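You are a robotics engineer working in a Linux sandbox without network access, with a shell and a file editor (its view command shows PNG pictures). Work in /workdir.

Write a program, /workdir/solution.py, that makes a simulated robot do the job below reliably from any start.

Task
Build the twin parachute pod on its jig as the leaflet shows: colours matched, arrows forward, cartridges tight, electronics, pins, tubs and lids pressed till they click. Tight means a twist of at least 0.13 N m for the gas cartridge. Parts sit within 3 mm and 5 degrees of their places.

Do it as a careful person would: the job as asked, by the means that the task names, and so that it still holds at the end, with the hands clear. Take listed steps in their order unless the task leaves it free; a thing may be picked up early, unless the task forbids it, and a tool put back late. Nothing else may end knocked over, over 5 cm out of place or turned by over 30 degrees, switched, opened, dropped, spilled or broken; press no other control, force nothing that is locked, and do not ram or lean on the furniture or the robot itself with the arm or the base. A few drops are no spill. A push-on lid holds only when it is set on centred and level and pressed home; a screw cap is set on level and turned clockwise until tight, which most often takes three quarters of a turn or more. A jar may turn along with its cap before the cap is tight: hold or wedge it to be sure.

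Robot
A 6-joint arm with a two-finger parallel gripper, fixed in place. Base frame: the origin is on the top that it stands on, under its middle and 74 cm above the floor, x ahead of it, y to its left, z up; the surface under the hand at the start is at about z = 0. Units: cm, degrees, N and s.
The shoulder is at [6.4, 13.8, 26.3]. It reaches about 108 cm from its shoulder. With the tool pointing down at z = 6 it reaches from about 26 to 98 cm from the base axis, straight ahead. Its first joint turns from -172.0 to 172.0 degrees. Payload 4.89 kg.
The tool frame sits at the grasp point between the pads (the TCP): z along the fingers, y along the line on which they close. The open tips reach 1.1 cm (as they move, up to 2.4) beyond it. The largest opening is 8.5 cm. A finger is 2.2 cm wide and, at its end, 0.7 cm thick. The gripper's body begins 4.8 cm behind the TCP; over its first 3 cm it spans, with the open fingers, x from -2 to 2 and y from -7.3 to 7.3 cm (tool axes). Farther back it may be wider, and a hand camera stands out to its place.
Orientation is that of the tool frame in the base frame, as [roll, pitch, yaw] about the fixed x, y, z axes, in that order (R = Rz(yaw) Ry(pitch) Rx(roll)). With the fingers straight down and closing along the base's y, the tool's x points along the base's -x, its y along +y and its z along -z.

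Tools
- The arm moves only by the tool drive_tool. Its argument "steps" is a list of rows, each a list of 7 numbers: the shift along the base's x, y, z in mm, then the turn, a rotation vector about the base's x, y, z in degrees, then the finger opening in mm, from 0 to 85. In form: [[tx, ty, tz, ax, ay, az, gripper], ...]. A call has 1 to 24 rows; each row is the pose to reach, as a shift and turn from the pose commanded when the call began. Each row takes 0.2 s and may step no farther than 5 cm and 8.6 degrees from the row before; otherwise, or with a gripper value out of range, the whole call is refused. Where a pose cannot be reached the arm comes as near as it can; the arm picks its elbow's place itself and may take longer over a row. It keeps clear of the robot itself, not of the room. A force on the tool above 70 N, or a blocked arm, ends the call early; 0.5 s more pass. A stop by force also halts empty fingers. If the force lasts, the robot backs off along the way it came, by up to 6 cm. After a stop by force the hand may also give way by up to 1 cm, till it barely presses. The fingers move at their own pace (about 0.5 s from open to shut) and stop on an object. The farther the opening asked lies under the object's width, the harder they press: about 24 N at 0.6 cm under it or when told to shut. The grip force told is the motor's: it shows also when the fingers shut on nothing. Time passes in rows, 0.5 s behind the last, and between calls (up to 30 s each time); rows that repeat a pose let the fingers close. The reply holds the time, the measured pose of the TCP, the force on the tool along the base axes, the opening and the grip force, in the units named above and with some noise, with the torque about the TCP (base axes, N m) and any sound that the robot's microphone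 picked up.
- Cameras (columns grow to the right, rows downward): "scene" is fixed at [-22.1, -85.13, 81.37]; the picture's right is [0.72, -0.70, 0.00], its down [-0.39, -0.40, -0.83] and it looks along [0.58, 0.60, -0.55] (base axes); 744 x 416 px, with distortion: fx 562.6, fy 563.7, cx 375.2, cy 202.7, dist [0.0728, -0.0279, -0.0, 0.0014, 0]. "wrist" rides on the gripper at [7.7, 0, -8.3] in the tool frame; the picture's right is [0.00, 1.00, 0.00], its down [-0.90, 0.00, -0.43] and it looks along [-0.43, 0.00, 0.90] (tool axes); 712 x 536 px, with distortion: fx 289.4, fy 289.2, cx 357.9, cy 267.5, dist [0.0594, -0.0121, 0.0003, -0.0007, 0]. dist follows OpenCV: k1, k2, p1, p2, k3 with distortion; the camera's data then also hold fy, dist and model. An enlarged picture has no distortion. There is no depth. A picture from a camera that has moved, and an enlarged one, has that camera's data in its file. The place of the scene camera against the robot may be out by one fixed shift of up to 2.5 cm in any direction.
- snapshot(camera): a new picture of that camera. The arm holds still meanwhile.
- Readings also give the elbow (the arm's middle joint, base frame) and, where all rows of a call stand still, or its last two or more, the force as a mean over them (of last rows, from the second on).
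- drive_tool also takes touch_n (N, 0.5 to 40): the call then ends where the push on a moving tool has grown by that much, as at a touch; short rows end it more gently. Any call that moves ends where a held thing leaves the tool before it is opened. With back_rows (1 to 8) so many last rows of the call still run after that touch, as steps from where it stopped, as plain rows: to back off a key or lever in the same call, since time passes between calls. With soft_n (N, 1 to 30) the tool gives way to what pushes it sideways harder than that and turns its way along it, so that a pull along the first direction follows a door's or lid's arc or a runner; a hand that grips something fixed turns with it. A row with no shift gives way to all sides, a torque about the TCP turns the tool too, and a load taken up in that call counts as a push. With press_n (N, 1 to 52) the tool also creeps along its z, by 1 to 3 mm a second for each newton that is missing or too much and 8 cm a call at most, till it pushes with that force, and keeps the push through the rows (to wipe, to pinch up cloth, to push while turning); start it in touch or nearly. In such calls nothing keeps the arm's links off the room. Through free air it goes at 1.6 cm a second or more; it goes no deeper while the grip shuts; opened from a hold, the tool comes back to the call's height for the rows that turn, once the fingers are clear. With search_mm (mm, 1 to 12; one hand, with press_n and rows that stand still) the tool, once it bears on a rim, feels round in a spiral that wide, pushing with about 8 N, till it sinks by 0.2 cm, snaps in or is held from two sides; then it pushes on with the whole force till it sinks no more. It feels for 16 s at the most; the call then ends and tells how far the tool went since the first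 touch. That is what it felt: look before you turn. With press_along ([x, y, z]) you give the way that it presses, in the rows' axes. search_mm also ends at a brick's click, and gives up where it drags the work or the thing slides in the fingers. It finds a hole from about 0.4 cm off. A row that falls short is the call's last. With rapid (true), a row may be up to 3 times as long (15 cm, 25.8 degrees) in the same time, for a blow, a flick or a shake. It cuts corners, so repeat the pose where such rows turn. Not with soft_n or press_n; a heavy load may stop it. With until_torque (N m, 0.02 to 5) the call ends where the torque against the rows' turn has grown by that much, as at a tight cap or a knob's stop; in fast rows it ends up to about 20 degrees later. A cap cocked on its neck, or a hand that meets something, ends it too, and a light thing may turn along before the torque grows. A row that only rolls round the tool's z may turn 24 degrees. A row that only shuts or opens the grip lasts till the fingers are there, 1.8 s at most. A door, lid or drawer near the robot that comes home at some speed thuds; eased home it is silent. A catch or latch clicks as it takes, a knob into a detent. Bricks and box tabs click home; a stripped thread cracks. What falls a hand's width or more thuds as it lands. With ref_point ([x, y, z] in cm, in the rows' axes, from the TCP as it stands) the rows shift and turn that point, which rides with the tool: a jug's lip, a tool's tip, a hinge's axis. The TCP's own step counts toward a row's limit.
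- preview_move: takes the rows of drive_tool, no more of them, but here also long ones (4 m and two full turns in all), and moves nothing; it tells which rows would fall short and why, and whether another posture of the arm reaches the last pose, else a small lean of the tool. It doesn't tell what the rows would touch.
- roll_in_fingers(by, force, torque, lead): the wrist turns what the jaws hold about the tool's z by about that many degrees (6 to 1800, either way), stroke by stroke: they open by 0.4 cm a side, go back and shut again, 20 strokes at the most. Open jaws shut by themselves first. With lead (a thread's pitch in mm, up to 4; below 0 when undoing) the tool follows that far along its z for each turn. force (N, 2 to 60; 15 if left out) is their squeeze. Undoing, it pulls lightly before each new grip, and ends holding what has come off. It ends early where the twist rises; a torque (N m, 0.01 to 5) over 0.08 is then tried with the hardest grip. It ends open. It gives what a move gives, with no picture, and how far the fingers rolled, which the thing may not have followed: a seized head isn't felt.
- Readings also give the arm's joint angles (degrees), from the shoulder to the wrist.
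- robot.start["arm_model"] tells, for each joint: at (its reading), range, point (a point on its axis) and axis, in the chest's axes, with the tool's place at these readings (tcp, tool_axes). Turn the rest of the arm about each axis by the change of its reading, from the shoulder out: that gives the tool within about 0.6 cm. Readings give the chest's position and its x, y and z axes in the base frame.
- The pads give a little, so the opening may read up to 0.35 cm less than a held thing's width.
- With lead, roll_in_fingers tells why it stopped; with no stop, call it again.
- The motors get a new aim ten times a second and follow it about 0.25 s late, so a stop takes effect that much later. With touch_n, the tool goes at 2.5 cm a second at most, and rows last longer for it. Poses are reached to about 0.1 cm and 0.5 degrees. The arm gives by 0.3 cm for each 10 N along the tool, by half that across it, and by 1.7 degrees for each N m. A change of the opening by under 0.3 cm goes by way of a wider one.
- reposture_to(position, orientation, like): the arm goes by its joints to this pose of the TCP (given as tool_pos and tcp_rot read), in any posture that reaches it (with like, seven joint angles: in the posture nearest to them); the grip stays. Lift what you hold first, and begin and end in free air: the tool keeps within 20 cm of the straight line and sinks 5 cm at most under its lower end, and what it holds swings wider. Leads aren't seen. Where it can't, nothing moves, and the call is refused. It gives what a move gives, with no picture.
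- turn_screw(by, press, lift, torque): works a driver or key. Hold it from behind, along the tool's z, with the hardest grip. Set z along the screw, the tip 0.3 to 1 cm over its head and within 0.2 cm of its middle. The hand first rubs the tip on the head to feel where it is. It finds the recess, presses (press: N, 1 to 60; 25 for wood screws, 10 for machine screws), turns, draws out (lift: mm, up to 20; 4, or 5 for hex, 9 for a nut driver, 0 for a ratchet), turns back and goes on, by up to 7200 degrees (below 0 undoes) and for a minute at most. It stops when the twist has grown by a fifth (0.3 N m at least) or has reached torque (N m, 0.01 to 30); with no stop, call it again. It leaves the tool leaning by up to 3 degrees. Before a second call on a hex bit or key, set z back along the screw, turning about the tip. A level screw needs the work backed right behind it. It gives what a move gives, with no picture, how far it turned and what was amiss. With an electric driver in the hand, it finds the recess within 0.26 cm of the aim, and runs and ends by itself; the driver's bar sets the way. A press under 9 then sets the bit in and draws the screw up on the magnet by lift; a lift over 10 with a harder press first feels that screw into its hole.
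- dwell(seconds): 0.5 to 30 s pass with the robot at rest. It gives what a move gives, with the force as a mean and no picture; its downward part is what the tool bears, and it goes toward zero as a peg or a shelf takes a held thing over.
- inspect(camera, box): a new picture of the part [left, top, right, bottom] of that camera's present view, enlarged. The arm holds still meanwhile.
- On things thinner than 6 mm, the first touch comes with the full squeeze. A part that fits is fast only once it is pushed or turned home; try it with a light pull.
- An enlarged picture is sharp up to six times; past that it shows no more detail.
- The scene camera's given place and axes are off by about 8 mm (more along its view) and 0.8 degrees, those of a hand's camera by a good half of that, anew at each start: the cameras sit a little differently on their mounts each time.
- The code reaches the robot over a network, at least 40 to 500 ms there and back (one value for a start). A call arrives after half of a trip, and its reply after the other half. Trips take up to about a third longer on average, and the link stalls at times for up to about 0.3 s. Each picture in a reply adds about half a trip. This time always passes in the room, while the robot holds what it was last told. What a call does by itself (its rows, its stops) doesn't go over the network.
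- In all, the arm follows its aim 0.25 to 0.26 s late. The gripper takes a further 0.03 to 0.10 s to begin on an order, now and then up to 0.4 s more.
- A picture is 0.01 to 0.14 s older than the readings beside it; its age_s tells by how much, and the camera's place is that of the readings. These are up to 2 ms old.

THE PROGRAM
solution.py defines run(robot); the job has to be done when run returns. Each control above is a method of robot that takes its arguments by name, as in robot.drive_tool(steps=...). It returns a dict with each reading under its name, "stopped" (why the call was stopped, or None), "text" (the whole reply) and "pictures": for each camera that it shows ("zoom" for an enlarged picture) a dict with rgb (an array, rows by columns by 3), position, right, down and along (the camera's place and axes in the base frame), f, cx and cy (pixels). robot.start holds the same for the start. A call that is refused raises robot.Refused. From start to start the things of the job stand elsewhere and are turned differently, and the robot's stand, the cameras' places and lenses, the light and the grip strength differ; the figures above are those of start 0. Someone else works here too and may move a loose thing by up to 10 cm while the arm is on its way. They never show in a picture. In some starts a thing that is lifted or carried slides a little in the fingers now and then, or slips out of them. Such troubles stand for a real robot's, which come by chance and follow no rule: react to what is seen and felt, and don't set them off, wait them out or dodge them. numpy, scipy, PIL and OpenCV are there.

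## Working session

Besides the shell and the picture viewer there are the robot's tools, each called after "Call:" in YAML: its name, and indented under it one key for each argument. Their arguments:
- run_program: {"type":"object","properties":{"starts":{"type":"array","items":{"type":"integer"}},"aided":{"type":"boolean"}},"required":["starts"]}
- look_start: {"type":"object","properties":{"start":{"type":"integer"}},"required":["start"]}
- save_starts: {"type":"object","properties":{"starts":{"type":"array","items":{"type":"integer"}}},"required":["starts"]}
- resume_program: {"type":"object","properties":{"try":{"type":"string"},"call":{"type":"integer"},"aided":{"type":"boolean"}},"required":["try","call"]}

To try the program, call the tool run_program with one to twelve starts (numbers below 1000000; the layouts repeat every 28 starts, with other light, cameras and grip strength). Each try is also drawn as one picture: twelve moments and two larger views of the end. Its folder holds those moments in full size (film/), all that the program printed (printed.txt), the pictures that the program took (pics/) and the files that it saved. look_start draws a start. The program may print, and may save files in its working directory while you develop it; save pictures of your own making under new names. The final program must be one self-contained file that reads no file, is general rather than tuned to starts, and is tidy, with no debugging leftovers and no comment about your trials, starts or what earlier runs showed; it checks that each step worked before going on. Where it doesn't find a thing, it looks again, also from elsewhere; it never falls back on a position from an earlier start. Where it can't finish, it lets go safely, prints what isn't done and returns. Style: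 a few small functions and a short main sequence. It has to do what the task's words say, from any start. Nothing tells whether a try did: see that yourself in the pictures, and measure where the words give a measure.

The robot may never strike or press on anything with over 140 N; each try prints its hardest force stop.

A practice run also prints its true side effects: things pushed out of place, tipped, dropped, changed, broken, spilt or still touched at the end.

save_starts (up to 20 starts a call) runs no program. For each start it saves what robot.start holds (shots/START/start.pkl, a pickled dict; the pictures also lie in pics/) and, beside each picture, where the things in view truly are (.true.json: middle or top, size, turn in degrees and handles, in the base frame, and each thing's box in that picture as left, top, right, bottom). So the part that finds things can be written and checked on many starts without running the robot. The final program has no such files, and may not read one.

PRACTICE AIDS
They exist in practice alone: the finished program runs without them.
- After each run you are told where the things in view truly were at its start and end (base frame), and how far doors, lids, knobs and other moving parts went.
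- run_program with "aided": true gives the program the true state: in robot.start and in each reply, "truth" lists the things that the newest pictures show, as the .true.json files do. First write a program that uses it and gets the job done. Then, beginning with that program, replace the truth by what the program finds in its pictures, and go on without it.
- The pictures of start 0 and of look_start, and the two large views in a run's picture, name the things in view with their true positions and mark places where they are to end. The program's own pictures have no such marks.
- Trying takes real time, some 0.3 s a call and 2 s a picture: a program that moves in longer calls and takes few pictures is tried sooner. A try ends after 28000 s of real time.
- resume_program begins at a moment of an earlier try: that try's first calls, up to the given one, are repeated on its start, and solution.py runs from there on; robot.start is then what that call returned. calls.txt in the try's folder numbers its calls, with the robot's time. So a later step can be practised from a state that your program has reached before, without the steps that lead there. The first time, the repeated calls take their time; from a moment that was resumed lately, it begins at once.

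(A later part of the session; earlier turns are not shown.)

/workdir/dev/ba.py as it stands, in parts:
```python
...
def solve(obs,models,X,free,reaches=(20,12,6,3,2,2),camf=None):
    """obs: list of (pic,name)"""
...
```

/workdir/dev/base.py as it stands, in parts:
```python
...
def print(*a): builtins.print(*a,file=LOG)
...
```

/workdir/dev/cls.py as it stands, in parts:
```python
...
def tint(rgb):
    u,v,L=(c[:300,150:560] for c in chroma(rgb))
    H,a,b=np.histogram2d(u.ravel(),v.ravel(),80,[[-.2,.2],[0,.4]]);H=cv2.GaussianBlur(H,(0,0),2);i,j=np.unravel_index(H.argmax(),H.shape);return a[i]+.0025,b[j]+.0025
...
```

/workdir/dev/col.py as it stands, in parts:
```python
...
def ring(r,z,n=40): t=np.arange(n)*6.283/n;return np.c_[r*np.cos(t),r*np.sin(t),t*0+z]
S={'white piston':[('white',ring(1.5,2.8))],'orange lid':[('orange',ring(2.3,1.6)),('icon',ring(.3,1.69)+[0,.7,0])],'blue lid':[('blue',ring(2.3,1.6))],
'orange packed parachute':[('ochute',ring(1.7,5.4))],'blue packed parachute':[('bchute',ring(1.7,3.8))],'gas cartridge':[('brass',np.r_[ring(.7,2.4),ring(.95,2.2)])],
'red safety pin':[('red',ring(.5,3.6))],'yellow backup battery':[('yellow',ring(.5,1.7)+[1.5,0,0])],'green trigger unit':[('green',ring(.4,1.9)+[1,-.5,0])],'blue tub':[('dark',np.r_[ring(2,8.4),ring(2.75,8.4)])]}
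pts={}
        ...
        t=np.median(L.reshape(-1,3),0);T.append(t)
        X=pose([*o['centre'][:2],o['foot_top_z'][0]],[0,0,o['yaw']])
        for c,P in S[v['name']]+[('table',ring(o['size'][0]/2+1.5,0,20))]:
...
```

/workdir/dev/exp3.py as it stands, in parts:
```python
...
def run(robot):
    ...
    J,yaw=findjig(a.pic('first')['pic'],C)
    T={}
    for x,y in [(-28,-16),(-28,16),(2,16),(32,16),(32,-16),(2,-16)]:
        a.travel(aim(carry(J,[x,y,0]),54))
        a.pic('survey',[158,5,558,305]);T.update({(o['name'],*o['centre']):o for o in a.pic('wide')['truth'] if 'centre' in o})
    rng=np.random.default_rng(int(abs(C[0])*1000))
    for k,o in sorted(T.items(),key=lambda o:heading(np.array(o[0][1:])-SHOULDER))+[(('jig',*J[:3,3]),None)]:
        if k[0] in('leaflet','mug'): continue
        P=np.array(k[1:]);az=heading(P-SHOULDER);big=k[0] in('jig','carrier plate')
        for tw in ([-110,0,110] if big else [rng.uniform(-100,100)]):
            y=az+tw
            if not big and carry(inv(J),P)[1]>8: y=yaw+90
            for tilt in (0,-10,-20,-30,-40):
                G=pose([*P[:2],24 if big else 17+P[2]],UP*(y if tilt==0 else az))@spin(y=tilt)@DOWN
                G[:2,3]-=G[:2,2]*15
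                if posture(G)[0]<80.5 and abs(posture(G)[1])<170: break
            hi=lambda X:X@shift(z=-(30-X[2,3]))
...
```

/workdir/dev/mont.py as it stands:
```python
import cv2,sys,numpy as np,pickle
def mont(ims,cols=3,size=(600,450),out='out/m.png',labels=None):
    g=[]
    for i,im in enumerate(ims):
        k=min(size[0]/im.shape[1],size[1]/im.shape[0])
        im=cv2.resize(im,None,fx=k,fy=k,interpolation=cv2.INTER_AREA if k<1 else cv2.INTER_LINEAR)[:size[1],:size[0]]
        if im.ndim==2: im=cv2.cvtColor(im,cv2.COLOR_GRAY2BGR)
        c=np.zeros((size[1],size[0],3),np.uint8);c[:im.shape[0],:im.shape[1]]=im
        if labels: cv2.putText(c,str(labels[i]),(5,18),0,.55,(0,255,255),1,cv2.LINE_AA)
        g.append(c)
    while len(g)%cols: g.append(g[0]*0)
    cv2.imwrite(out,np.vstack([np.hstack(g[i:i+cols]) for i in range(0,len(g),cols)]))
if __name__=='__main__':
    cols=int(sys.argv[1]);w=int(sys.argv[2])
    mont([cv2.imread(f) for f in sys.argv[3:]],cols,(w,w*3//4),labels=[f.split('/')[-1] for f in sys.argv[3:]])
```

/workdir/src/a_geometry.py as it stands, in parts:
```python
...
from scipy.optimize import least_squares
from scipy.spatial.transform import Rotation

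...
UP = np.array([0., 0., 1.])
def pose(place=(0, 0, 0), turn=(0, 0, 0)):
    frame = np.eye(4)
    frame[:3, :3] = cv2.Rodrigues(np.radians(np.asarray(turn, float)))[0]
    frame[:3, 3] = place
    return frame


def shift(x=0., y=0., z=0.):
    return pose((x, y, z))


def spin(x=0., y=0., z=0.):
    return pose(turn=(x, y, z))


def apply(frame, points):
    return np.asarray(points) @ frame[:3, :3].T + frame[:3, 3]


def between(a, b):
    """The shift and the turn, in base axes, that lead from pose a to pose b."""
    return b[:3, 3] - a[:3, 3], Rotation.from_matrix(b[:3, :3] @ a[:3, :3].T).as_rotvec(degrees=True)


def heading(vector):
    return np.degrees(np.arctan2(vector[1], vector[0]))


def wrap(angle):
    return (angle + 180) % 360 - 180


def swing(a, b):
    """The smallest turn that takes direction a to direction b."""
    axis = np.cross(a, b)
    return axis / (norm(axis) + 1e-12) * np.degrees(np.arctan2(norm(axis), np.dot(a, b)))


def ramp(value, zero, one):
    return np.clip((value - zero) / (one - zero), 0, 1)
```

View /workdir/out/a.png

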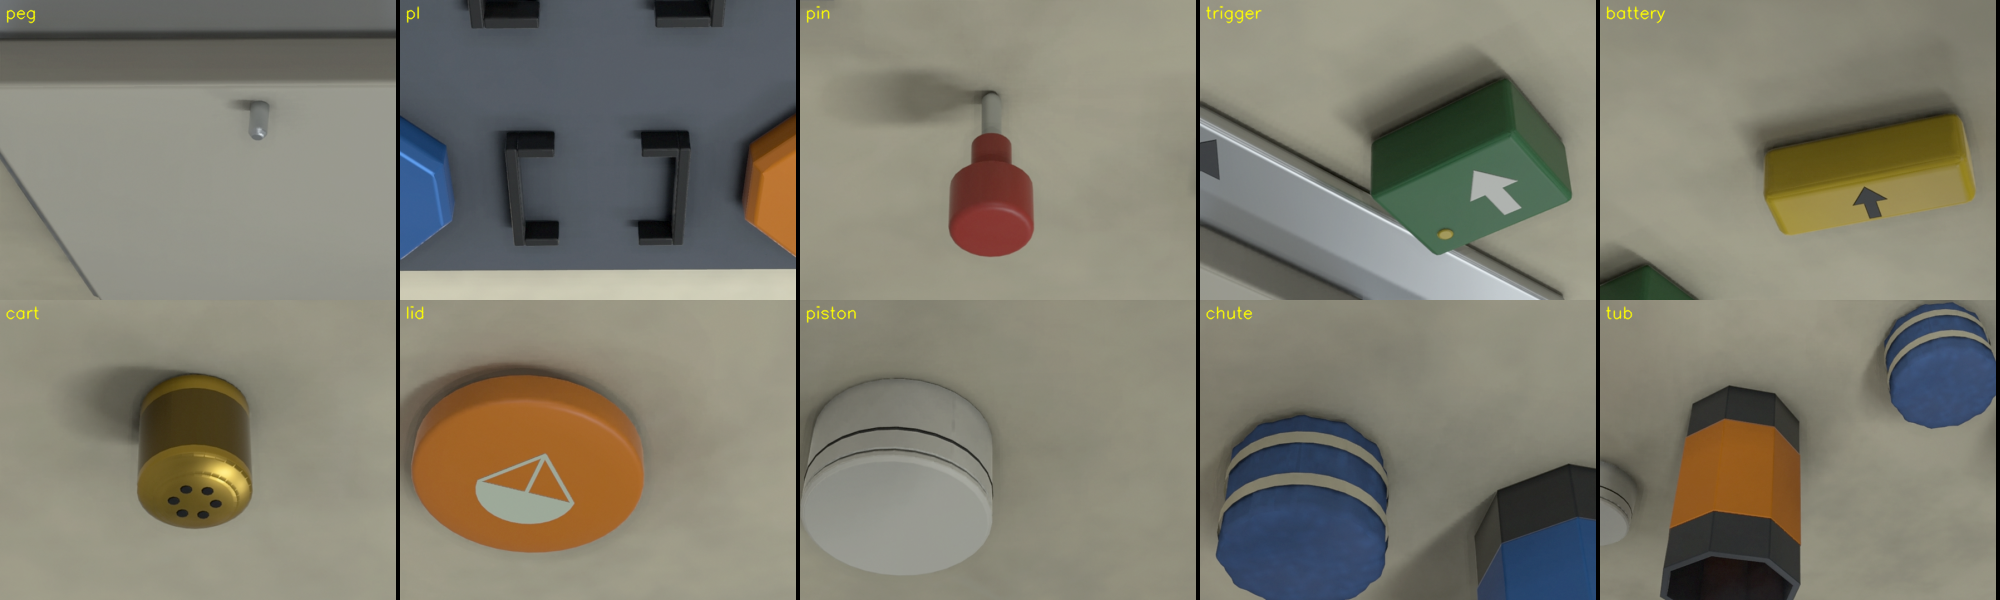

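```bash
cd /workdir; sed -i 's/^from scipy.spatial.transform import Rotation/from scipy.spatial import ConvexHull\nfrom scipy.spatial.transform import Rotation/' src/a_geometry.py; cat > src/b_parts.py <<'E'
# ---------------------------------------------------------------- the things of the job

def slab(width, depth, corner, low, high, bevel=0., at=(0, 0)):
    """Points that span a block with rounded corners and edges."""
    angles = np.radians(np.add.outer([0, 90, 180, 270], np.linspace(0, 90, 13))).ravel()
    middles = np.repeat([[1, 1], [-1, 1], [-1, -1], [1, -1]], 13, 0) * [width / 2 - corner, depth / 2 - corner] + at
    arc = np.linspace(0, np.pi / 2, 4 if bevel else 1)
    levels = {(corner - inset, z) for inset, rise in zip(bevel * (1 - np.cos(arc)), bevel * (1 - np.sin(arc)))
              for z in (low + rise, high - rise)}
    return np.vstack([np.c_[middles + radius * np.c_[np.cos(angles), np.sin(angles)], np.full(52, z)]
                      for radius, z in levels])


def drum(radius, low, high, bevel=0., at=(0, 0)):
    return slab(2 * radius, 2 * radius, radius, low, high, bevel, at)


def octagon(apothem, low, high, at=(0, 0)):
    corners = apothem / np.cos(np.pi / 8) * np.exp(1j * np.pi / 8 * np.arange(1, 16, 2)) + complex(*at)
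    return np.array([[c.real, c.imag, z] for c in corners for z in (low, high)])


def arrow(x, tail, neck, tip, shaft, head, z):
    """The seven corners of a printed arrow, in their order."""
    outline = [(-shaft, tail), (-shaft, neck), (-head, neck), (0, tip), (head, neck), (shaft, neck), (shaft, tail)]
    return np.array([[x + dx, y, z] for dx, y in outline])


@dataclass(eq=False)
class Kind:
    """A sort of thing, in its own frame: the origin at its foot, z up, its front toward -y."""
    name: str
    colours: tuple          # the colours along its outline
    pieces: list            # (colour, points) of its convex pieces; without a colour only their edges are used
    repeat: float = 360     # it looks the same after this turn; 0 if it is round
    width: float = 0        # across the faces that are gripped
    tips: float = 0         # the height of the fingertips when it is gripped
    entry: float = 0        # how far over its seat it begins to engage
    press: float = 0        # the force that seats it

    def __post_init__(self):
        self.points = np.vstack([points for _, points in self.pieces])
        self.height = self.points[:, 2].max()
        self.radius = norm(self.points[:, :2], axis=1).max()
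        self.middle = UP * self.height / 2
        self.size = norm(self.points - self.middle, axis=1).max()


PEGS = [(-10.2, 5.7), (10.2, 5.7), (4.5, -5.6)]
BAYS = {'orange': (-6.5, 2.5), 'blue': (6.5, 2.5)}
SOCKETS = [(-7, -4.2), (7, -4.2)]
VENTS = [(.4 * np.cos(a), .4 * np.sin(a)) for a in np.arange(6) * np.pi / 3]
CANOPY = np.array([[1.31 * np.cos(a), .085 + 1.31 * np.sin(a), 1.69] for a in np.linspace(0, np.pi, 25)])


def tub(colour, height):
    return Kind(colour + ' tub', ('dark', colour),
                [('dark', octagon(2.9, 0, 2.45)), (colour, octagon(2.92, 2.45, height - 2.03)),
                 ('dark', octagon(2.9, height - 2.03, height)), (None, octagon(2.6, height, height))],
                repeat=45, width=5.84, tips=height - 3.5, entry=3.8, press=25)


def parachute(colour, height):
    return Kind(colour + ' parachute', (colour,), [(colour, drum(2.35, 0, height, .2))],
                repeat=0, width=4.75, tips=height - 1.3, entry=height + .8)


def lid(colour):
    return Kind(colour + ' lid', (colour,),
                [(colour, drum(2.5, 0, .6)), (colour, drum(3, .6, 1.62, .2)), ('white', CANOPY)],
                width=5.95, tips=.7, entry=.6, press=25)


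JIG = Kind('jig', ('white',),
           [('steel', slab(24, 17, .12, 0, .6, .1, (0, -1))), ('dark', arrow(0, -6.4, -8.03, -9.2, .31, .85, .62)),
            ('pale', slab(21.6, 12.6, .15, .6, 2, .1))] + [(None, drum(.2, 2, 2.75, .1, at)) for at in PEGS])
LEAFLET = Kind('leaflet', ('white',),
               [('white', np.array([[x, y, z] for x in (-21, 21) for y, z in ((-9.6, 0), (3.8, 26.5))]))])
MUG = Kind('mug', ('green',), [('green', drum(3.9, 0, 9.5)), ('any', drum(3.6, 9.5, 9.5))], repeat=0)
PLATE = Kind('plate', ('dark', 'orange', 'blue'),
             [('dark', slab(22, 13, .6, .03, .03))] + [(None, drum(.23, .04, .04, at=at)) for at in PEGS]
             + [(c, np.r_[octagon(2.555, .03, .8, at), octagon(2.355, 1, 1, at)]) for c, at in BAYS.items()]
             + [(None, drum(.3, 1.83, 1.83, at=at)) for at in BAYS.values()]
             + [(None, drum(r, z, z, at=at)) for at in SOCKETS for r, z in ((.89, 1.62), (.34, 1.63))],
             width=4.66, tips=.12, entry=.75, press=8)
BATTERY = Kind('battery', ('yellow',),
               [('yellow', slab(5, 1.8, .25, 0, 1.7, .25)), ('dark', arrow(0, .6, 0, -.6, .156, .43, 1.72))],
               width=1.8, tips=.8, entry=.7, press=20)
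TRIGGER = Kind('trigger unit', ('green',),
               [('green', slab(4, 3, .2, 0, 1.9, .2)), ('white', arrow(-.65, .9, 0, -.9, .235, .65, 1.92))],
               width=3, tips=.8, entry=.7, press=20)
PIN = Kind('safety pin', ('red',),
           [('white', drum(.2, 0, 1.4, .1)), ('red', drum(.4, 1.4, 2.45, .05)), ('red', drum(.8, 2.45, 3.6, .15))],
           repeat=0, width=1.6, tips=2.2, entry=1.4, press=18)
CARTRIDGE = Kind('gas cartridge', ('yellow',),
                 [('yellow', np.r_[drum(1.1, 0, 2.1, .1), drum(.8, 2.1, 2.4, .1)])]
                 + [('dark', drum(.116, 2.41, 2.41, at=at)) for at in VENTS],
                 repeat=60, width=2.16, tips=.7, entry=.8, press=6)
PISTON = Kind('piston', ('white',), [('pale', drum(2.47, 0, 2.8, .15))],
              repeat=0, width=4.91, tips=1, entry=2.4, press=6)
TUBS = {'orange': tub('orange', 10), 'blue': tub('blue', 8.4)}
PARACHUTES = {'orange': parachute('orange', 5.4), 'blue': parachute('blue', 3.8)}
LIDS = {colour: lid(colour) for colour in BAYS}

# The leaflet's steps: each part with its seat in the plate's frame.
STEPS = ([(PLATE, (0, 0, 0)), (BATTERY, (0, -4, 0)), (TRIGGER, (0, 2.8, 0))]
         + [(PIN, (*at, .2)) for at in SOCKETS]
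         + [(kind, (*at, 1)) for kind in (CARTRIDGE, PISTON) for at in BAYS.values()]
         + [(TUBS[colour], (*at, 0)) for colour, at in BAYS.items()]
         + [(PARACHUTES[colour], (*at, 3.8)) for colour, at in BAYS.items()]
         + [(LIDS[colour], (*at, TUBS[colour].height - .6)) for colour, at in BAYS.items()])


E
cat > src/c_vision.py <<'E'
# ---------------------------------------------------------------- seeing

MOUNT = shift(7.7, 0, -8.3) @ spin(y=-25.5) @ spin(z=90)


def fingertip(opening):
    """How far the fingertips reach beyond the TCP."""
    return np.sqrt(32.66 - (opening / 2 - .59) ** 2) - 3.31


def hand_outline(opening):
    """Convex pieces in the tool frame that cover the gripper in a picture."""
    gap, tip = opening / 2, fingertip(opening)
    pad = [(1.15, gap - .05, gap + 1.4, tip + .05), (1.15, gap - .05, gap + 1.5, tip - 3.8)]
    link = [(1.5, gap - .05, gap + 2.4, tip - 3.6), (2.1, gap - .3, gap + 3.6, tip - 5), (2.4, .3, 7.4, -6.5)]
    palm = [(1.6, 0, 2.6, -4.7), (2.4, 0, 4, -6.5)]
    return [np.array([[s * x, side * y, z] for x, *ys, z in piece for y in ys for s in (-1, 1)])
            for piece in (pad, link, palm) for side in (-1, 1)]


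def chroma(rgb):
    red, green, blue = np.log(rgb + 8).transpose(2, 0, 1)
    return red - green, (red + green) / 2 - blue, np.maximum(np.maximum(red, green), blue)


def table_tint(picture):
    """The table's colour, which all others are measured against: the warmest of the large pale areas."""
    redness, warmth, light = chroma(cv2.GaussianBlur(picture['rgb'][:300].astype(np.float32), (0, 0), 2))
    pale = (light > np.percentile(light, 30)) & (np.hypot(redness, warmth) < .45)
    table = pale & (abs(warmth - np.percentile(warmth[pale], 90)) < .05)
    return np.median(redness[table]), np.median(warmth[table])


def classify(rgb, tint):
    """For each colour, how much each pixel belongs to it."""
    redness, warmth, light = chroma(rgb)
    redness, warmth = redness - tint[0], warmth - tint[1]
    hue, strength = heading((redness, warmth)), np.hypot(redness, warmth)
    bare = (strength < .04) & (light > 4.2)
    light = light - (np.percentile(light[bare], 75) if bare.mean() > .02 else 5)
    maps = {name: ramp(abs(wrap(hue - middle)), spread + 5, spread) * ramp(strength, weak, weak + .2)
            for name, middle, spread, weak in [('red', 20, 15, .25), ('orange', 55, 11, .25), ('yellow', 82, 10, .15),
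                                               ('green', 183, 20, .15), ('blue', 243, 15, .5)]}
    grey = 1 - np.max(list(maps.values()), 0)
    white = grey * ramp(warmth, -.035, -.07) * ramp(light, -.9, -.6)
    steel = ramp(warmth, -.13, -.19)
    return dict(maps, white=white, steel=white * steel, pale=white * (1 - steel), dark=grey * ramp(light, -.35, -.65),
                table=ramp(strength, .08, .05) * ramp(light, -1.2, -.9), any=ramp(strength, .05, .08))


class View:
    """A picture of the hand camera, with the tool's pose at that moment."""

    def __init__(self, picture, tool, opening, mount, tint):
        self.tool, self.camera = tool, tool @ mount
        self.focal = np.array([picture['f'], picture.get('fy', picture['f'])])
        self.centre = np.array([picture['cx'], picture['cy']])
        rgb = picture['rgb'].astype(np.float32)
        self.open = np.ones(rgb.shape[:2], np.float32)
        if 'dist' in picture:
            lens = np.r_[np.c_[np.diag(self.focal), self.centre], [UP]]
            rgb, self.open = (cv2.undistort(image, lens, np.array(picture['dist'], float)) for image in (rgb, self.open))
        self.rgb = cv2.GaussianBlur(rgb, (0, 0), .9)
        for piece in hand_outline(opening):
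            cv2.fillConvexPoly(self.open, cv2.convexHull(self.pixels(apply(tool, piece)).astype(np.int32)), 0)
        self.maps = {name: image * self.open for name, image in classify(self.rgb, tint).items()}

    def pixels(self, points, camera=None):
        seen = apply(inv(self.camera if camera is None else camera), points)
        return self.centre + self.focal * seen[..., :2] / np.maximum(seen[..., 2:], .5)


def sample(image, pixels):
    return cv2.remap(image, pixels.astype(np.float32), None, cv2.INTER_LINEAR)


def level_grid(centre, reach, cell):
    steps = cell * np.arange(-round(reach / cell), round(reach / cell) + 1)
    return np.stack(np.broadcast_arrays(steps, steps[:, None], 0), -1) + centre


def contours(kind, place, view):
    """The colour and the contour points of each piece as the view sees it, the nearest piece last."""
    eye = apply(inv(place), view.camera[:3, 3])
    for colour, points in sorted(kind.pieces, key=lambda piece: -abs(piece[1][:, 2].mean() - eye[2])):
        if len(points) != 7:
            pixels = view.pixels(apply(place, points)).astype(np.float32)
            points = points[cv2.convexHull(pixels, clockwise=True, returnPoints=False)[:, 0]]
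        yield colour, points


def stencils(kind, place, view, cell, half):
    """Where the view would show each colour of the thing, and a rim around it, in the level plane through it."""
    eye, middle = view.camera[:3, 3], apply(place, kind.middle)
    names = list({colour for colour, _ in kind.pieces if colour})
    labels = np.zeros((2 * half + 1,) * 2, np.uint8)
    for colour, points in contours(kind, place, view):
        rays = apply(place, points) - eye
        flat = (eye + rays * (middle[2] - eye[2]) / rays[:, 2:] - middle)[:, :2] / cell + half
        if colour:
            cv2.fillPoly(labels, [np.int32(flat * 16)], names.index(colour) + 1, shift=4)
    rim = (cv2.dilate(labels, cv2.getStructuringElement(cv2.MORPH_ELLIPSE, (9, 9))) > 0) & (labels == 0)
    return {name: np.float32(labels == k + 1) for k, name in enumerate(names) if (labels == k + 1).any()}, np.float32(rim)


def match(kind, views, places, reach):
    """Slides each of these poses, which share their middle, over the pictures: (score, pose) of each, best first."""
    cell, half = kind.size / 22, 36
    grid = level_grid(apply(places[0], kind.middle), half * cell + reach, cell)
    totals = [0] * len(places)
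    for view in views:
        pixels = view.pixels(grid)
        maps = {name: sample(image, pixels) for name, image in view.maps.items()}
        around = 1 - np.minimum(1, sum(maps[name] for name in kind.colours) + .3 * (1 - sample(view.open, pixels)))
        for k, place in enumerate(places):
            inside, rim = stencils(kind, place, view, cell, half)
            agree = sum(cv2.matchTemplate(maps[name], mask, cv2.TM_CCORR) / mask.sum() ** .4 for name, mask in inside.items())
            agree /= sum(mask.sum() ** .6 for mask in inside.values())
            totals[k] += agree * cv2.matchTemplate(around, rim, cv2.TM_CCORR) / (rim.sum() + 1) / len(views)
    found = []
    for total, place in zip(totals, places):
        _, score, _, at = cv2.minMaxLoc(total)
        found.append((score, shift(*(np.array(at) - len(total) // 2) * cell) @ place))
    return sorted(found, key=lambda entry: -entry[0])


def spots(kind, views, centre, reach, count):
    """Where the views agree on a patch of this kind's colour and size."""
    cell = min(1, kind.radius / 3)
    grid = level_grid([*centre[:2], centre[2] + .7 * kind.height], reach + 2 * kind.radius, cell)
    votes, seen = 0, .3
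    for view in views:
        pixels = view.pixels(grid)
        weight = np.float32((view.camera[2, 3] / norm(grid - view.camera[:3, 3], axis=2)) ** 4)
        votes += weight * sample(sum(view.maps[name] for name in kind.colours), pixels)
        seen += weight * sample(view.open, pixels)
    near, far = (cv2.GaussianBlur(votes / seen, (0, 0), scale * kind.radius / cell) for scale in (.5, 1.1))
    response = near - far
    peaks = (response == cv2.dilate(response, np.ones((7, 7)))) & (response > .04)
    peaks &= abs(grid[..., :2] - centre[:2]).max(2) <= reach
    return grid[peaks][np.argsort(-response[peaks])[:count], :2]


def edge_points(kind, place, view, reach):
    """Points on the thing's visible contours, with the normal there and the picture's edge along it."""
    covered = cv2.dilate(np.pad(np.uint8(view.open[1:-1, 1:-1] < 1), 1, constant_values=1), np.ones((9, 9)))
    offsets = np.arange(-reach - 3, reach + 3.1, .5)
    rows = [np.zeros((0, 8))]
    for colour, corners in list(contours(kind, place, view))[::-1]:
        ring = np.r_[corners, corners[:1]]
        outline = view.pixels(apply(place, ring))
        sides = np.diff(outline, axis=0)
        ends = np.r_[0, np.cumsum(norm(sides, axis=1) + 1e-9)]
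        along = np.arange(1e-3, ends[-1], max(2, np.sqrt(ends[-1]) / 4))
        points = np.array([np.interp(along, ends, ring[:, axis]) for axis in range(3)]).T
        normals = (sides[:, ::-1] * [-1, 1] / np.diff(ends)[:, None])[np.searchsorted(ends, along) - 1]
        pixels = view.pixels(apply(place, points))
        column, row = np.clip(pixels, 0, np.array(covered.shape[::-1]) - 1).astype(int).T
        points, normals, pixels = (a[covered[row, column] == 0] for a in (points, normals, pixels))
        cv2.fillPoly(covered, [np.int32(outline)], 1)
        cv2.polylines(covered, [np.int32(outline)], True, 1, 3)
        if len(points):
            lines = pixels[:, None] + offsets[:, None] * normals[:, None]
            offset, strength = strongest_edge(view, colour, lines)
            rows.append(np.c_[points, normals, lines[:, 0] + offset[:, None] * normals, strength])
    return np.vstack(rows)


def strongest_edge(view, colour, lines):
    """Along each line of half-pixel steps: where, in pixels, the colour ends, and how sharply."""
    values = sample(view.rgb, lines)
    slope = norm(values[:, 7:-3] - values[:, 3:-7], axis=2)
    merit = slope[:, 1:-1] * (slope[:, 1:-1] >= slope[:, :-2]) * (slope[:, 1:-1] > slope[:, 2:])
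    if colour:
        inside = sample(view.maps[colour], lines)
        merit *= .2 + np.clip(inside[:, :-12] - inside[:, 12:], -.2, 1)
    line, best = np.arange(len(lines)), merit.argmax(1)
    before, top, after = (slope[line, best + k] for k in range(3))
    return (best + 6 + np.clip((before - after) / (before - 2 * top + after - 1e-6) / 2, -1, 1)) / 2, merit[line, best]


def fit(kind, place, views, doubt, reach=.5, calibrate=False):
    """Draws a pose onto the edges in the views. doubt: how far it may be off along and about the base axes.

    Gives the share of the contours that lie on edges, the pose and, if asked for, the error of the camera's mount."""
    middle = apply(place, kind.middle)
    doubt = np.r_[doubt, [.3, .3, .3, .5, .5, .5] * calibrate]

    def poses(x):
        x = x * doubt
        return pose(middle + x[:3], x[3:6]) @ pose(-middle) @ place, pose(x[6:9], x[9:]) if calibrate else np.eye(4)

    def misses(x):
        moved, error = poses(x)
        return np.concatenate([((view.pixels(apply(moved, e[:, :3]), camera @ error) - e[:, 5:7]) * e[:, 3:5]).sum(1)
                               for view, camera, e in zip(views, cameras, edges)])

    x, cameras = np.zeros(len(doubt)), [view.camera for view in views]
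    scale = np.mean([view.focal[0] / norm(view.camera[:3, 3] - middle) for view in views])
    for span in np.geomspace(max(reach * scale, 3), 2.5, 5):
        found = [edge_points(kind, poses(x)[0], view, span) for view in views]
        edges = [e[e[:, 7] > 1.5] for e in found]
        noise = max(.5, span / 4)
        for _ in range(5):
            miss = misses(x)
            slopes = np.array([misses(x + step) - miss for step in 1e-3 * np.eye(len(x))]) * 1e3
            weighted = slopes / (noise ** 2 + miss ** 2) / 10
            x = x - np.linalg.solve(weighted @ slopes.T + np.eye(len(x)), weighted @ miss + x)
        for view, camera in zip(views, cameras):
            view.camera = camera @ poses(x)[1]
    support = (abs(misses(x)) < max(1, .04 * scale)).sum() / (sum(map(len, found)) + 1)
    return (support, *poses(x))


E
cat > dev/lib.py <<'E'
import pickle,glob,sys,time,os
sys.path.insert(0,'/workdir/dev')
from mont import mont
for f in sorted(glob.glob('/workdir/src/[a-z]_*.py')): exec(compile(open(f).read(),f,'exec'))
np.set_printoptions(precision=2,suppress=True,linewidth=220)
KIND={'carrier plate':PLATE,'white piston':PISTON,'green trigger unit':TRIGGER,'yellow backup battery':BATTERY,'gas cartridge':CARTRIDGE,'red safety pin':PIN,'leaflet':LEAFLET,'mug':MUG,'jig':JIG}
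for c in BAYS: KIND.update({c+' tub':TUBS[c],c+' lid':LIDS[c],c+' packed parachute':PARACHUTES[c]})
def truepose(o): return pose([*o['centre'][:2],o['foot_top_z'][0]],[0,0,o['yaw']])
def draw(kind,place,view,im=None,reach=3):
    if im is None: im=(255*(view.rgb[...,::-1].clip(0,255)/255)**.7*(.6+.4*view.open[...,None])).astype(np.uint8).copy()
    e=edge_points(kind,place,view,reach);p=view.pixels(apply(place,e[:,:3]))
    for a,b in zip(p,e): cv2.circle(im,tuple(np.int32(a*8)),12,(255,0,255) if b[7]<1.5 else (0,255,0) if norm(a-b[5:7])<1 else (0,0,255),-1,cv2.LINE_AA,3)
    return im
def crop(im,kind,place,view,m=1.35):
    p=view.pixels(apply(place,kind.points));c=(p.max(0)+p.min(0))/2;h=int(np.clip(np.ptp(p,axis=0).max()*m,20,900));return cv2.getRectSubPix(im,(h,h),tuple(map(float,c)))
def show(T): return '%s yaw %.1f tilt %s'%(T[:3,3],heading(T[:3,0]),swing(UP,T[:3,2])[:2].round(1))
FILES=sorted(glob.glob('/workdir/runs/014_*/views.pkl'))
def load(f):
    D=pickle.load(open(f,'rb'));D['tint']=table_tint(D['views'][0]['pic']);D['mount']=MOUNT
    D['get']=lambda *n:[View(v['pic'],v['tool'],v['width'],D['mount'],D['tint']) for v in D['views'] if v['name'] in n];return D
E
cat > dev/t6.py <<'E'
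exec(open('dev/lib.py').read())
ims=[];out={}
for f in FILES+sorted(glob.glob('runs/013_*/views.pkl')):
    D=load(f);t=time.time();V=D['get']('first')
    res=sorted([match(JIG,V,[pose([*s,0],UP*y) for y in range(0,360,10)],5)[0] for s in spots(JIG,V,V[0].camera[:3,3]*[1,1,0],35,4)],key=lambda e:-e[0])
    s,J,_=fit(JIG,res[0][1],V,[1,1,.3,.1,.1,5],1.2)
    print(f[-12:-10],np.array([r[0] for r in res]),round(s,2),show(J),round(time.time()-t,1))
    W=D['get']('jig');s,J,e=fit(JIG,J@shift(z=-J[2,3]),W,[1,1,.03,.05,.05,3],.8,True)
    print('     ',round(s,2),show(J),*between(np.eye(4),e),round(time.time()-t,1));out[f]=(J,e)
    ims.append(draw(JIG,J,W[1]))
pickle.dump(out,open('out/cal.pkl','wb'))
mont(ims[:6],3,(660,500),'out/a.png')
E
python3 dev/t6.py
```

```text
56 [0.77] 0.66 [55.11 -7.87 -0.29] yaw -0.3 tilt [-0. -0.] 0.3
      0.78 [55.01 -8.5  -0.01] yaw -0.3 tilt [ 0. -0.] [-0.37  0.3  -0.78] [-0.01 -0.28  0.06] 0.6
57 [0.71] 0.76 [ 61.35 -16.72   0.07] yaw -44.9 tilt [-0. -0.] 0.3
      0.65 [ 61.17 -16.62   0.  ] yaw -45.2 tilt [-0. -0.] [-0.21 -0.25  0.19] [0.15 0.11 0.2 ] 0.5
58 [0.74 0.29] 0.71 [ 61.96 -16.03  -0.14] yaw -45.9 tilt [-0.  0.] 0.3
      0.42 [ 61.94 -16.47  -0.  ] yaw -45.5 tilt [-0. -0.] [-0.05  0.46 -0.15] [ 0.02 -0.31 -0.12] 0.6
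60 [0.65] 0.62 [ 54.93 -23.69  -0.03] yaw -45.5 tilt [-0. -0.] 0.2
      0.37 [ 54.69 -23.73   0.  ] yaw -45.5 tilt [-0. -0.] [-0.21  0.24  0.15] [0.55 0.04 0.16] 0.4
61 [0.76] 0.78 [ 31.98 -44.68  -0.13] yaw -89.8 tilt [-0.  0.] 0.2
      0.65 [ 31.48 -45.01   0.  ] yaw -90.0 tilt [-0.  0.] [-0.12  0.21  0.09] [ 0.22 -0.31 -0.07] 0.5
62 [0.79] 0.77 [ 31.74 -54.71  -0.21] yaw -90.6 tilt [-0.  0.] 0.2
      0.74 [ 31.5  -54.99  -0.  ] yaw -90.5 tilt [-0. -0.] [-0.35  0.31 -0.2 ] [ 0.02 -0.07  0.12] 0.5
63 [0.79 0.3 ] 0.75 [ 31.56 -54.85   0.03] yaw -90.1 tilt [-0.  0.] 0.3
      0.7 [ 31.49 -55.03   0.  ] yaw -90.3 tilt [-0.  0.] [-0.19 -0.19  0.07] [-0.03  0.1   0.12] 0.6
64 [0.71] 0.76 [16.16 60.76 -0.09] yaw 45.2 tilt [ 0. -0.] 0.2
      0.68 [16.65 61.18 -0.  ] yaw 45.0 tilt [ 0. -0.] [-0.2   0.17 -0.01] [-0.2  -0.03  0.05] 0.5
65 [0.77 0.32 0.29] 0.6 [ 32.36 -34.77  -0.3 ] yaw -90.5 tilt [-0. -0.] 0.4
      0.45 [ 31.8  -34.61  -0.01] yaw -90.2 tilt [0. 0.] [ 0.07  0.16 -0.83] [ 0.46 -0.2  -0.09] 0.7
66 [0.77] 0.81 [55.61 30.84 -0.02] yaw 0.4 tilt [-0. -0.] 0.2
      0.52 [55.11 31.37  0.  ] yaw 0.3 tilt [-0. -0.] [-0.08  0.03  0.17] [0.39 0.68 0.3 ] 0.5
67 [0.38] 0.22 [-30.38 -75.25   0.17] yaw 90.0 tilt [ 0. -0.] 0.2
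      0.0 [-30.38 -75.25   0.  ] yaw 90.0 tilt [ 0. -0.] [0. 0. 0.] [0. 0. 0.] 0.4
28 [0.76] 0.77 [54.66 -9.04 -0.19] yaw 0.3 tilt [-0. -0.] 0.2
      0.74 [55.02 -8.49  0.  ] yaw 0.3 tilt [ 0. -0.] [0.09 0.09 0.26] [ 0.1  0.4 -0. ] 0.5
29 [0.7  0.26] 0.75 [ 60.75 -16.18  -0.11] yaw -44.9 tilt [-0. -0.] 0.3
      0.64 [ 61.16 -16.61  -0.  ] yaw -44.9 tilt [-0. -0.] [ 0.    0.28 -0.02] [-0.12 -0.34 -0.11] 0.5
46 [0.65 0.27] 0.65 [ 53.71 -16.09  -0.16] yaw -45.1 tilt [-0. -0.] 0.3
      0.63 [ 54.09 -16.62  -0.  ] yaw -45.1 tilt [-0. -0.] [-0.25  0.38  0.09] [-0.09 -0.08  0.11] 0.6
```

View /workdir/out/a.png

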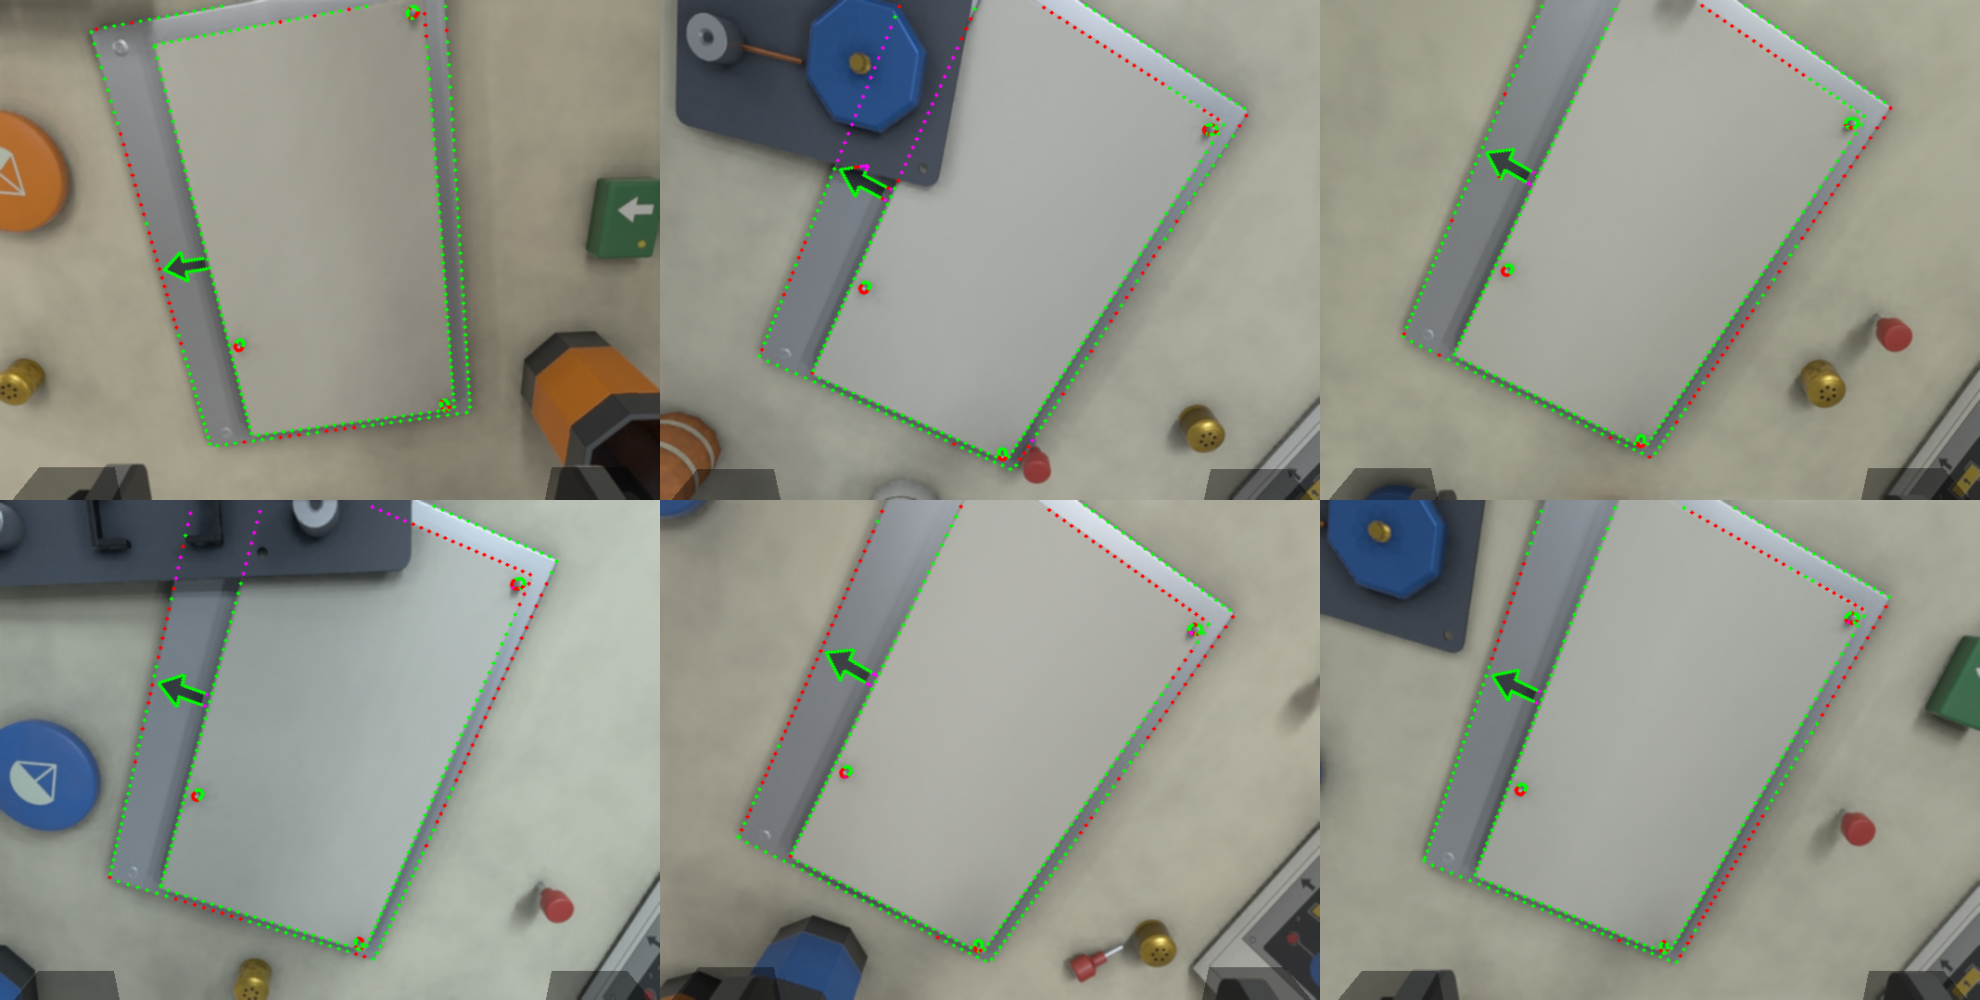

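```bash
cd /workdir; cat > dev/t7.py <<'E'
exec(open('dev/lib.py').read())
def best_views(views,kind,at,n=2):
    P=kind.points[::7]*1.2+[*at[:2],0]
    return sorted(views,key=lambda v:norm(v.camera[:3,3]-P.mean(0))/v.focal[0]**.5*(2-sample(v.open,v.pixels(P)[None]).mean())**4)[:n]
def upright(kind,at,step=15): return [pose([*at,0],UP*y) for y in np.arange(0,kind.repeat or 1,step)]
ims=[];out={}
for f in FILES:
    D=load(f);t=time.time();V=D['get']('first');c=V[0].camera[:3,3]*[1,1,0]
    r=match(JIG,V,[pose(c,UP*y) for y in range(0,360,5)],40)
    s,J,_=fit(JIG,r[0][1],V,[1,1,.3,.1,.1,5],1.2)
    print(f[-12:-10],round(r[0][0],2),[round(x[0],2) for x in r if norm(between(x[1],J)[1])>20][0],round(s,2),show(J),round(time.time()-t,1))
    V=D['get']('wide','survey');out[f]=dict(jig=J)
    for name,k in KIND.items():
        if k in(JIG,LEAFLET): continue
        T=[o for o in D['truth'] if o['name']==name]
        res=sorted([match(k,best_views(V,k,s),upright(k,s),k.radius*.7+1)[0] for s in spots(k,V,J[:3,3],60,8)],key=lambda e:-e[0])
        d=[min([norm(P[:2,3]-o['centre'][:2]) for o in T]+[99]) for _,P in res]
        print('   %-24s'%name,len(T),'true',' '.join('%.2f(%.1f)'%(s,x) for (s,_),x in zip(res,d) if x<2.5),'  false',' '.join(['%.2f'%s for (s,_),x in zip(res,d) if x>=2.5][:3]),file=open('out/t7.txt','a'))
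        if k is PLATE: P=res[0][1]
    W=D['get']('carrier plate');P=fit(PLATE,shift(z=1.5)@P,W,[1,1,2,8,8,8],1.5)[1]
    W+=[v for v in D['get']('survey') if sample(v.open,v.pixels(apply(P,PLATE.points))[None]).mean()>.5]
    s,P,e=fit(PLATE,P,W,[1,1,1,3,3,3],1,True);s,P,e2=fit(PLATE,P,W,[1,1,1,3,3,3],.2,True);e=e@e2
    o=[o for o in D['truth'] if o['name']=='carrier plate'][0]
    print('     ',len(W),round(s,2),show(P@shift(z=.75)),o['centre'],o['yaw'],o['tilt'],*between(np.eye(4),e),round(time.time()-t,1));out[f].update(plate=P,mount=MOUNT@e)
    ims.append(draw(PLATE,P,W[1]))
pickle.dump(out,open('out/cal.pkl','wb'))
mont(ims[:6],3,(660,500),'out/a.png')
E
rm -f out/t7.txt; python3 dev/t7.py; sort -s -k1,2 out/t7.txt | awk '{$1=$1};1' | python3 -c "
import sys,re,collections
d=collections.defaultdict(list)
for l in sys.stdin:
    m=re.match(r'(.*?) (\d) true(.*)false(.*)',l);d[m[1]].append(' '.join(re.findall(r'0(\.\d\d)\(',m[3])+['MISS']*(int(m[2])-m[3].count('(')))+'/'+(m[4].split() or ['0'])[0][1:])
for k,v in d.items(): print(k,'|',' | '.join(v))"
```

```text
56 0.77 0.65 0.65 [55.11 -7.88 -0.28] yaw -0.3 tilt [-0. -0.] 0.2
      5 0.84 [ 34.24 -24.63   2.6 ] yaw 80.7 tilt [ 3.6 -8.3] [34.2, -24.6, 2.8] 81.0 9 [-0.38  0.11 -0.46] [-0.15 -0.2  -0.18] 6.5
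57 0.75 0.62 0.77 [ 61.34 -16.72   0.07] yaw -44.9 tilt [-0. -0.] 0.2
      5 0.8 [ 44.01 -18.7    2.09] yaw -30.1 tilt [ 4.9 -5. ] [44.0, -18.7, 2.2] -30.0 7 [-0.22 -0.39  0.39] [-0.01  0.14  0.11] 5.4
58 0.8 0.61 0.75 [ 61.92 -16.06  -0.2 ] yaw -45.6 tilt [-0. -0.] 0.2
      4 0.8 [36.76  0.03  2.73] yaw -45.4 tilt [-0.1  0.1] [36.8, 0.0, 2.9] -45.0 0 [-0.34 -0.27 -0.17] [ 0.03 -0.3  -0.2 ] 5.5
60 0.68 0.56 0.67 [ 54.92 -23.7   -0.05] yaw -45.4 tilt [-0. -0.] 0.2
      6 0.82 [ 37.95 -24.34   2.53] yaw 66.8 tilt [-0.1 -8.3] [38.0, -24.3, 2.5] 67.0 8 [-0.31 -0.36  0.09] [ 0.49  0.01 -0.42] 6.0
61 0.83 0.67 0.8 [ 31.98 -44.68  -0.13] yaw -89.8 tilt [-0. -0.] 0.2
      5 0.86 [33.55 -6.01  2.42] yaw 13.5 tilt [-9.  0.] [33.6, -6.0, 2.4] 14.0 9 [0.09 0.21 0.25] [ 0.2  -0.62 -0.14] 5.9
62 0.74 0.62 0.77 [ 31.75 -54.71  -0.2 ] yaw -90.6 tilt [-0.  0.] 0.2
      5 0.84 [ 12.37 -45.     1.  ] yaw -80.9 tilt [-0.   0.1] [12.4, -45.0, 1.1] -81.0 0 [-0.33  0.29  0.01] [ 0.07  0.05 -0.41] 5.9
63 0.77 0.63 0.74 [ 31.56 -54.85   0.04] yaw -90.1 tilt [-0.  0.] 0.2
      5 0.75 [ 26.   -26.01   2.98] yaw -90.0 tilt [-0.   0.2] [26.0, -26.0, 2.9] -90.0 0 [ 0.05 -0.25  0.11] [-0.23 -0.21 -0.21] 5.8
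64 0.78 0.61 0.76 [16.16 60.77 -0.09] yaw 45.0 tilt [ 0. -0.] 0.2
      4 0.78 [-0.   36.77  2.72] yaw 45.0 tilt [-0.1 -0. ] [0.0, 36.8, 2.9] 45.0 0 [0.01 0.01 0.25] [-0.34 -0.35 -0.01] 6.3
65 0.76 0.68 0.59 [ 32.37 -34.76  -0.31] yaw -90.5 tilt [-0. -0.] 0.2
      5 0.83 [35.62  1.01  2.84] yaw -175.2 tilt [-1.   0.1] [35.6, 1.0, 2.8] -175.0 1 [-0.44  0.11 -0.77] [ 0.21 -0.21 -0.15] 6.2
66 0.82 0.66 0.81 [55.61 30.83 -0.01] yaw 0.5 tilt [-0. -0.] 0.2
      4 0.79 [26.01 26.01  2.95] yaw 0.3 tilt [-0.1 -0. ] [26.0, 26.0, 2.9] 0.0 0 [ 0.15 -0.14  0.22] [0.14 0.62 0.26] 6.1
67 0.43 0.42 0.2 [-30.39 -77.44   0.19] yaw 89.9 tilt [-0. -0.] 0.2
      4 0.84 [ 10.57 -45.21   2.59] yaw -117.0 tilt [-6.7 -3.8] [10.6, -45.2, 2.9] -117.0 8 [-0.28 -0.12 -0.47] [-0.17 -0.24  0.13] 3.3
blue lid | .83/.49 | .87/.63 | .80/.59 | .87/.60 | .87/.57 | .86/.58 | .86/.54 | .87/.55 | .65/.65 | .81/.59 | .83/.57
blue packed parachute | .66/.66 | .61/.64 | .66/.67 | .81/.65 | .77/.72 | .69/.66 | .65/.66 | .63/.64 | .73/.75 | .67/.67 | .64/.61
blue tub | .41/.34 | .81/.43 | .62/.42 | .68/.42 | .62/.40 | .81/.45 | .77/.44 | .75/.53 | .71/.50 | .66/.39 | MISS/.42
carrier plate | .63/.38 | .73/.31 | .75/.38 | .61/.34 | .65/.28 | .67/.36 | .61/.35 | .74/.33 | .65/.34 | .75/.36 | .64/.20
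gas cartridge | .67 .56/.43 | .66 .62/.50 | .62 .52/.48 | .64 .56/.50 | .66 .51/.47 | .63 .54/.47 | .65 .58/.48 | .68 .58/.49 | .57 .57/.34 | .59 .49/.43 | .57 .47/.13
green trigger unit | .78/.39 | .80/.41 | .63/.40 | .61/.40 | .71/.35 | .74/.38 | .73/.33 | .70/.37 | .74/.37 | .61/.37 | /
mug | /.59 | /.57 | /.57 | /.57 | /.55 | /.53 | /.50 | /.65 | /.67 | /.58 | /
orange lid | .81/.57 | .80/.60 | .78/.53 | .78/.56 | .78/.58 | .79/.58 | .80/.47 | .84/.51 | .62/.54 | .76/.50 | .63/.57
orange packed parachute | .86/.88 | .86/.85 | .83/.58 | .82/.82 | .88/.62 | .84/.89 | .86/.49 | .85/.54 | .86/.53 | .78/.62 | MISS/.69
orange tub | MISS/.43 | .53 .46/.56 | .60/.45 | .72/.68 | .55/.49 | .73/.44 | .74/.51 | .77/.50 | .70/.56 | .76/.45 | MISS/.46
red safety pin | .67 .58/.35 | .71 .71/.36 | .71 .62/.36 | .60 .54/.35 | .73 .53/.45 | .76 .68/.34 | .74 .69/.37 | .65 .62/.27 | .58 .50/.32 | .59 .57/.33 | MISS MISS/
white piston | .85 .81/.55 | .88 .86/.52 | .81 .80/.54 | .87 .79/.53 | .86 .84/.51 | .90 .89/.53 | .88 .87/.52 | .91 .90/.54 | .87 .84/.51 | .90 .75/.53 | .88 .87/.42
yellow backup battery | MISS/.39 | .75/.45 | .72/.38 | .71/.41 | .61/.45 | .69/.42 | .74/.38 | .74/.39 | /.41 | .62/.43 | MISS/.38
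```

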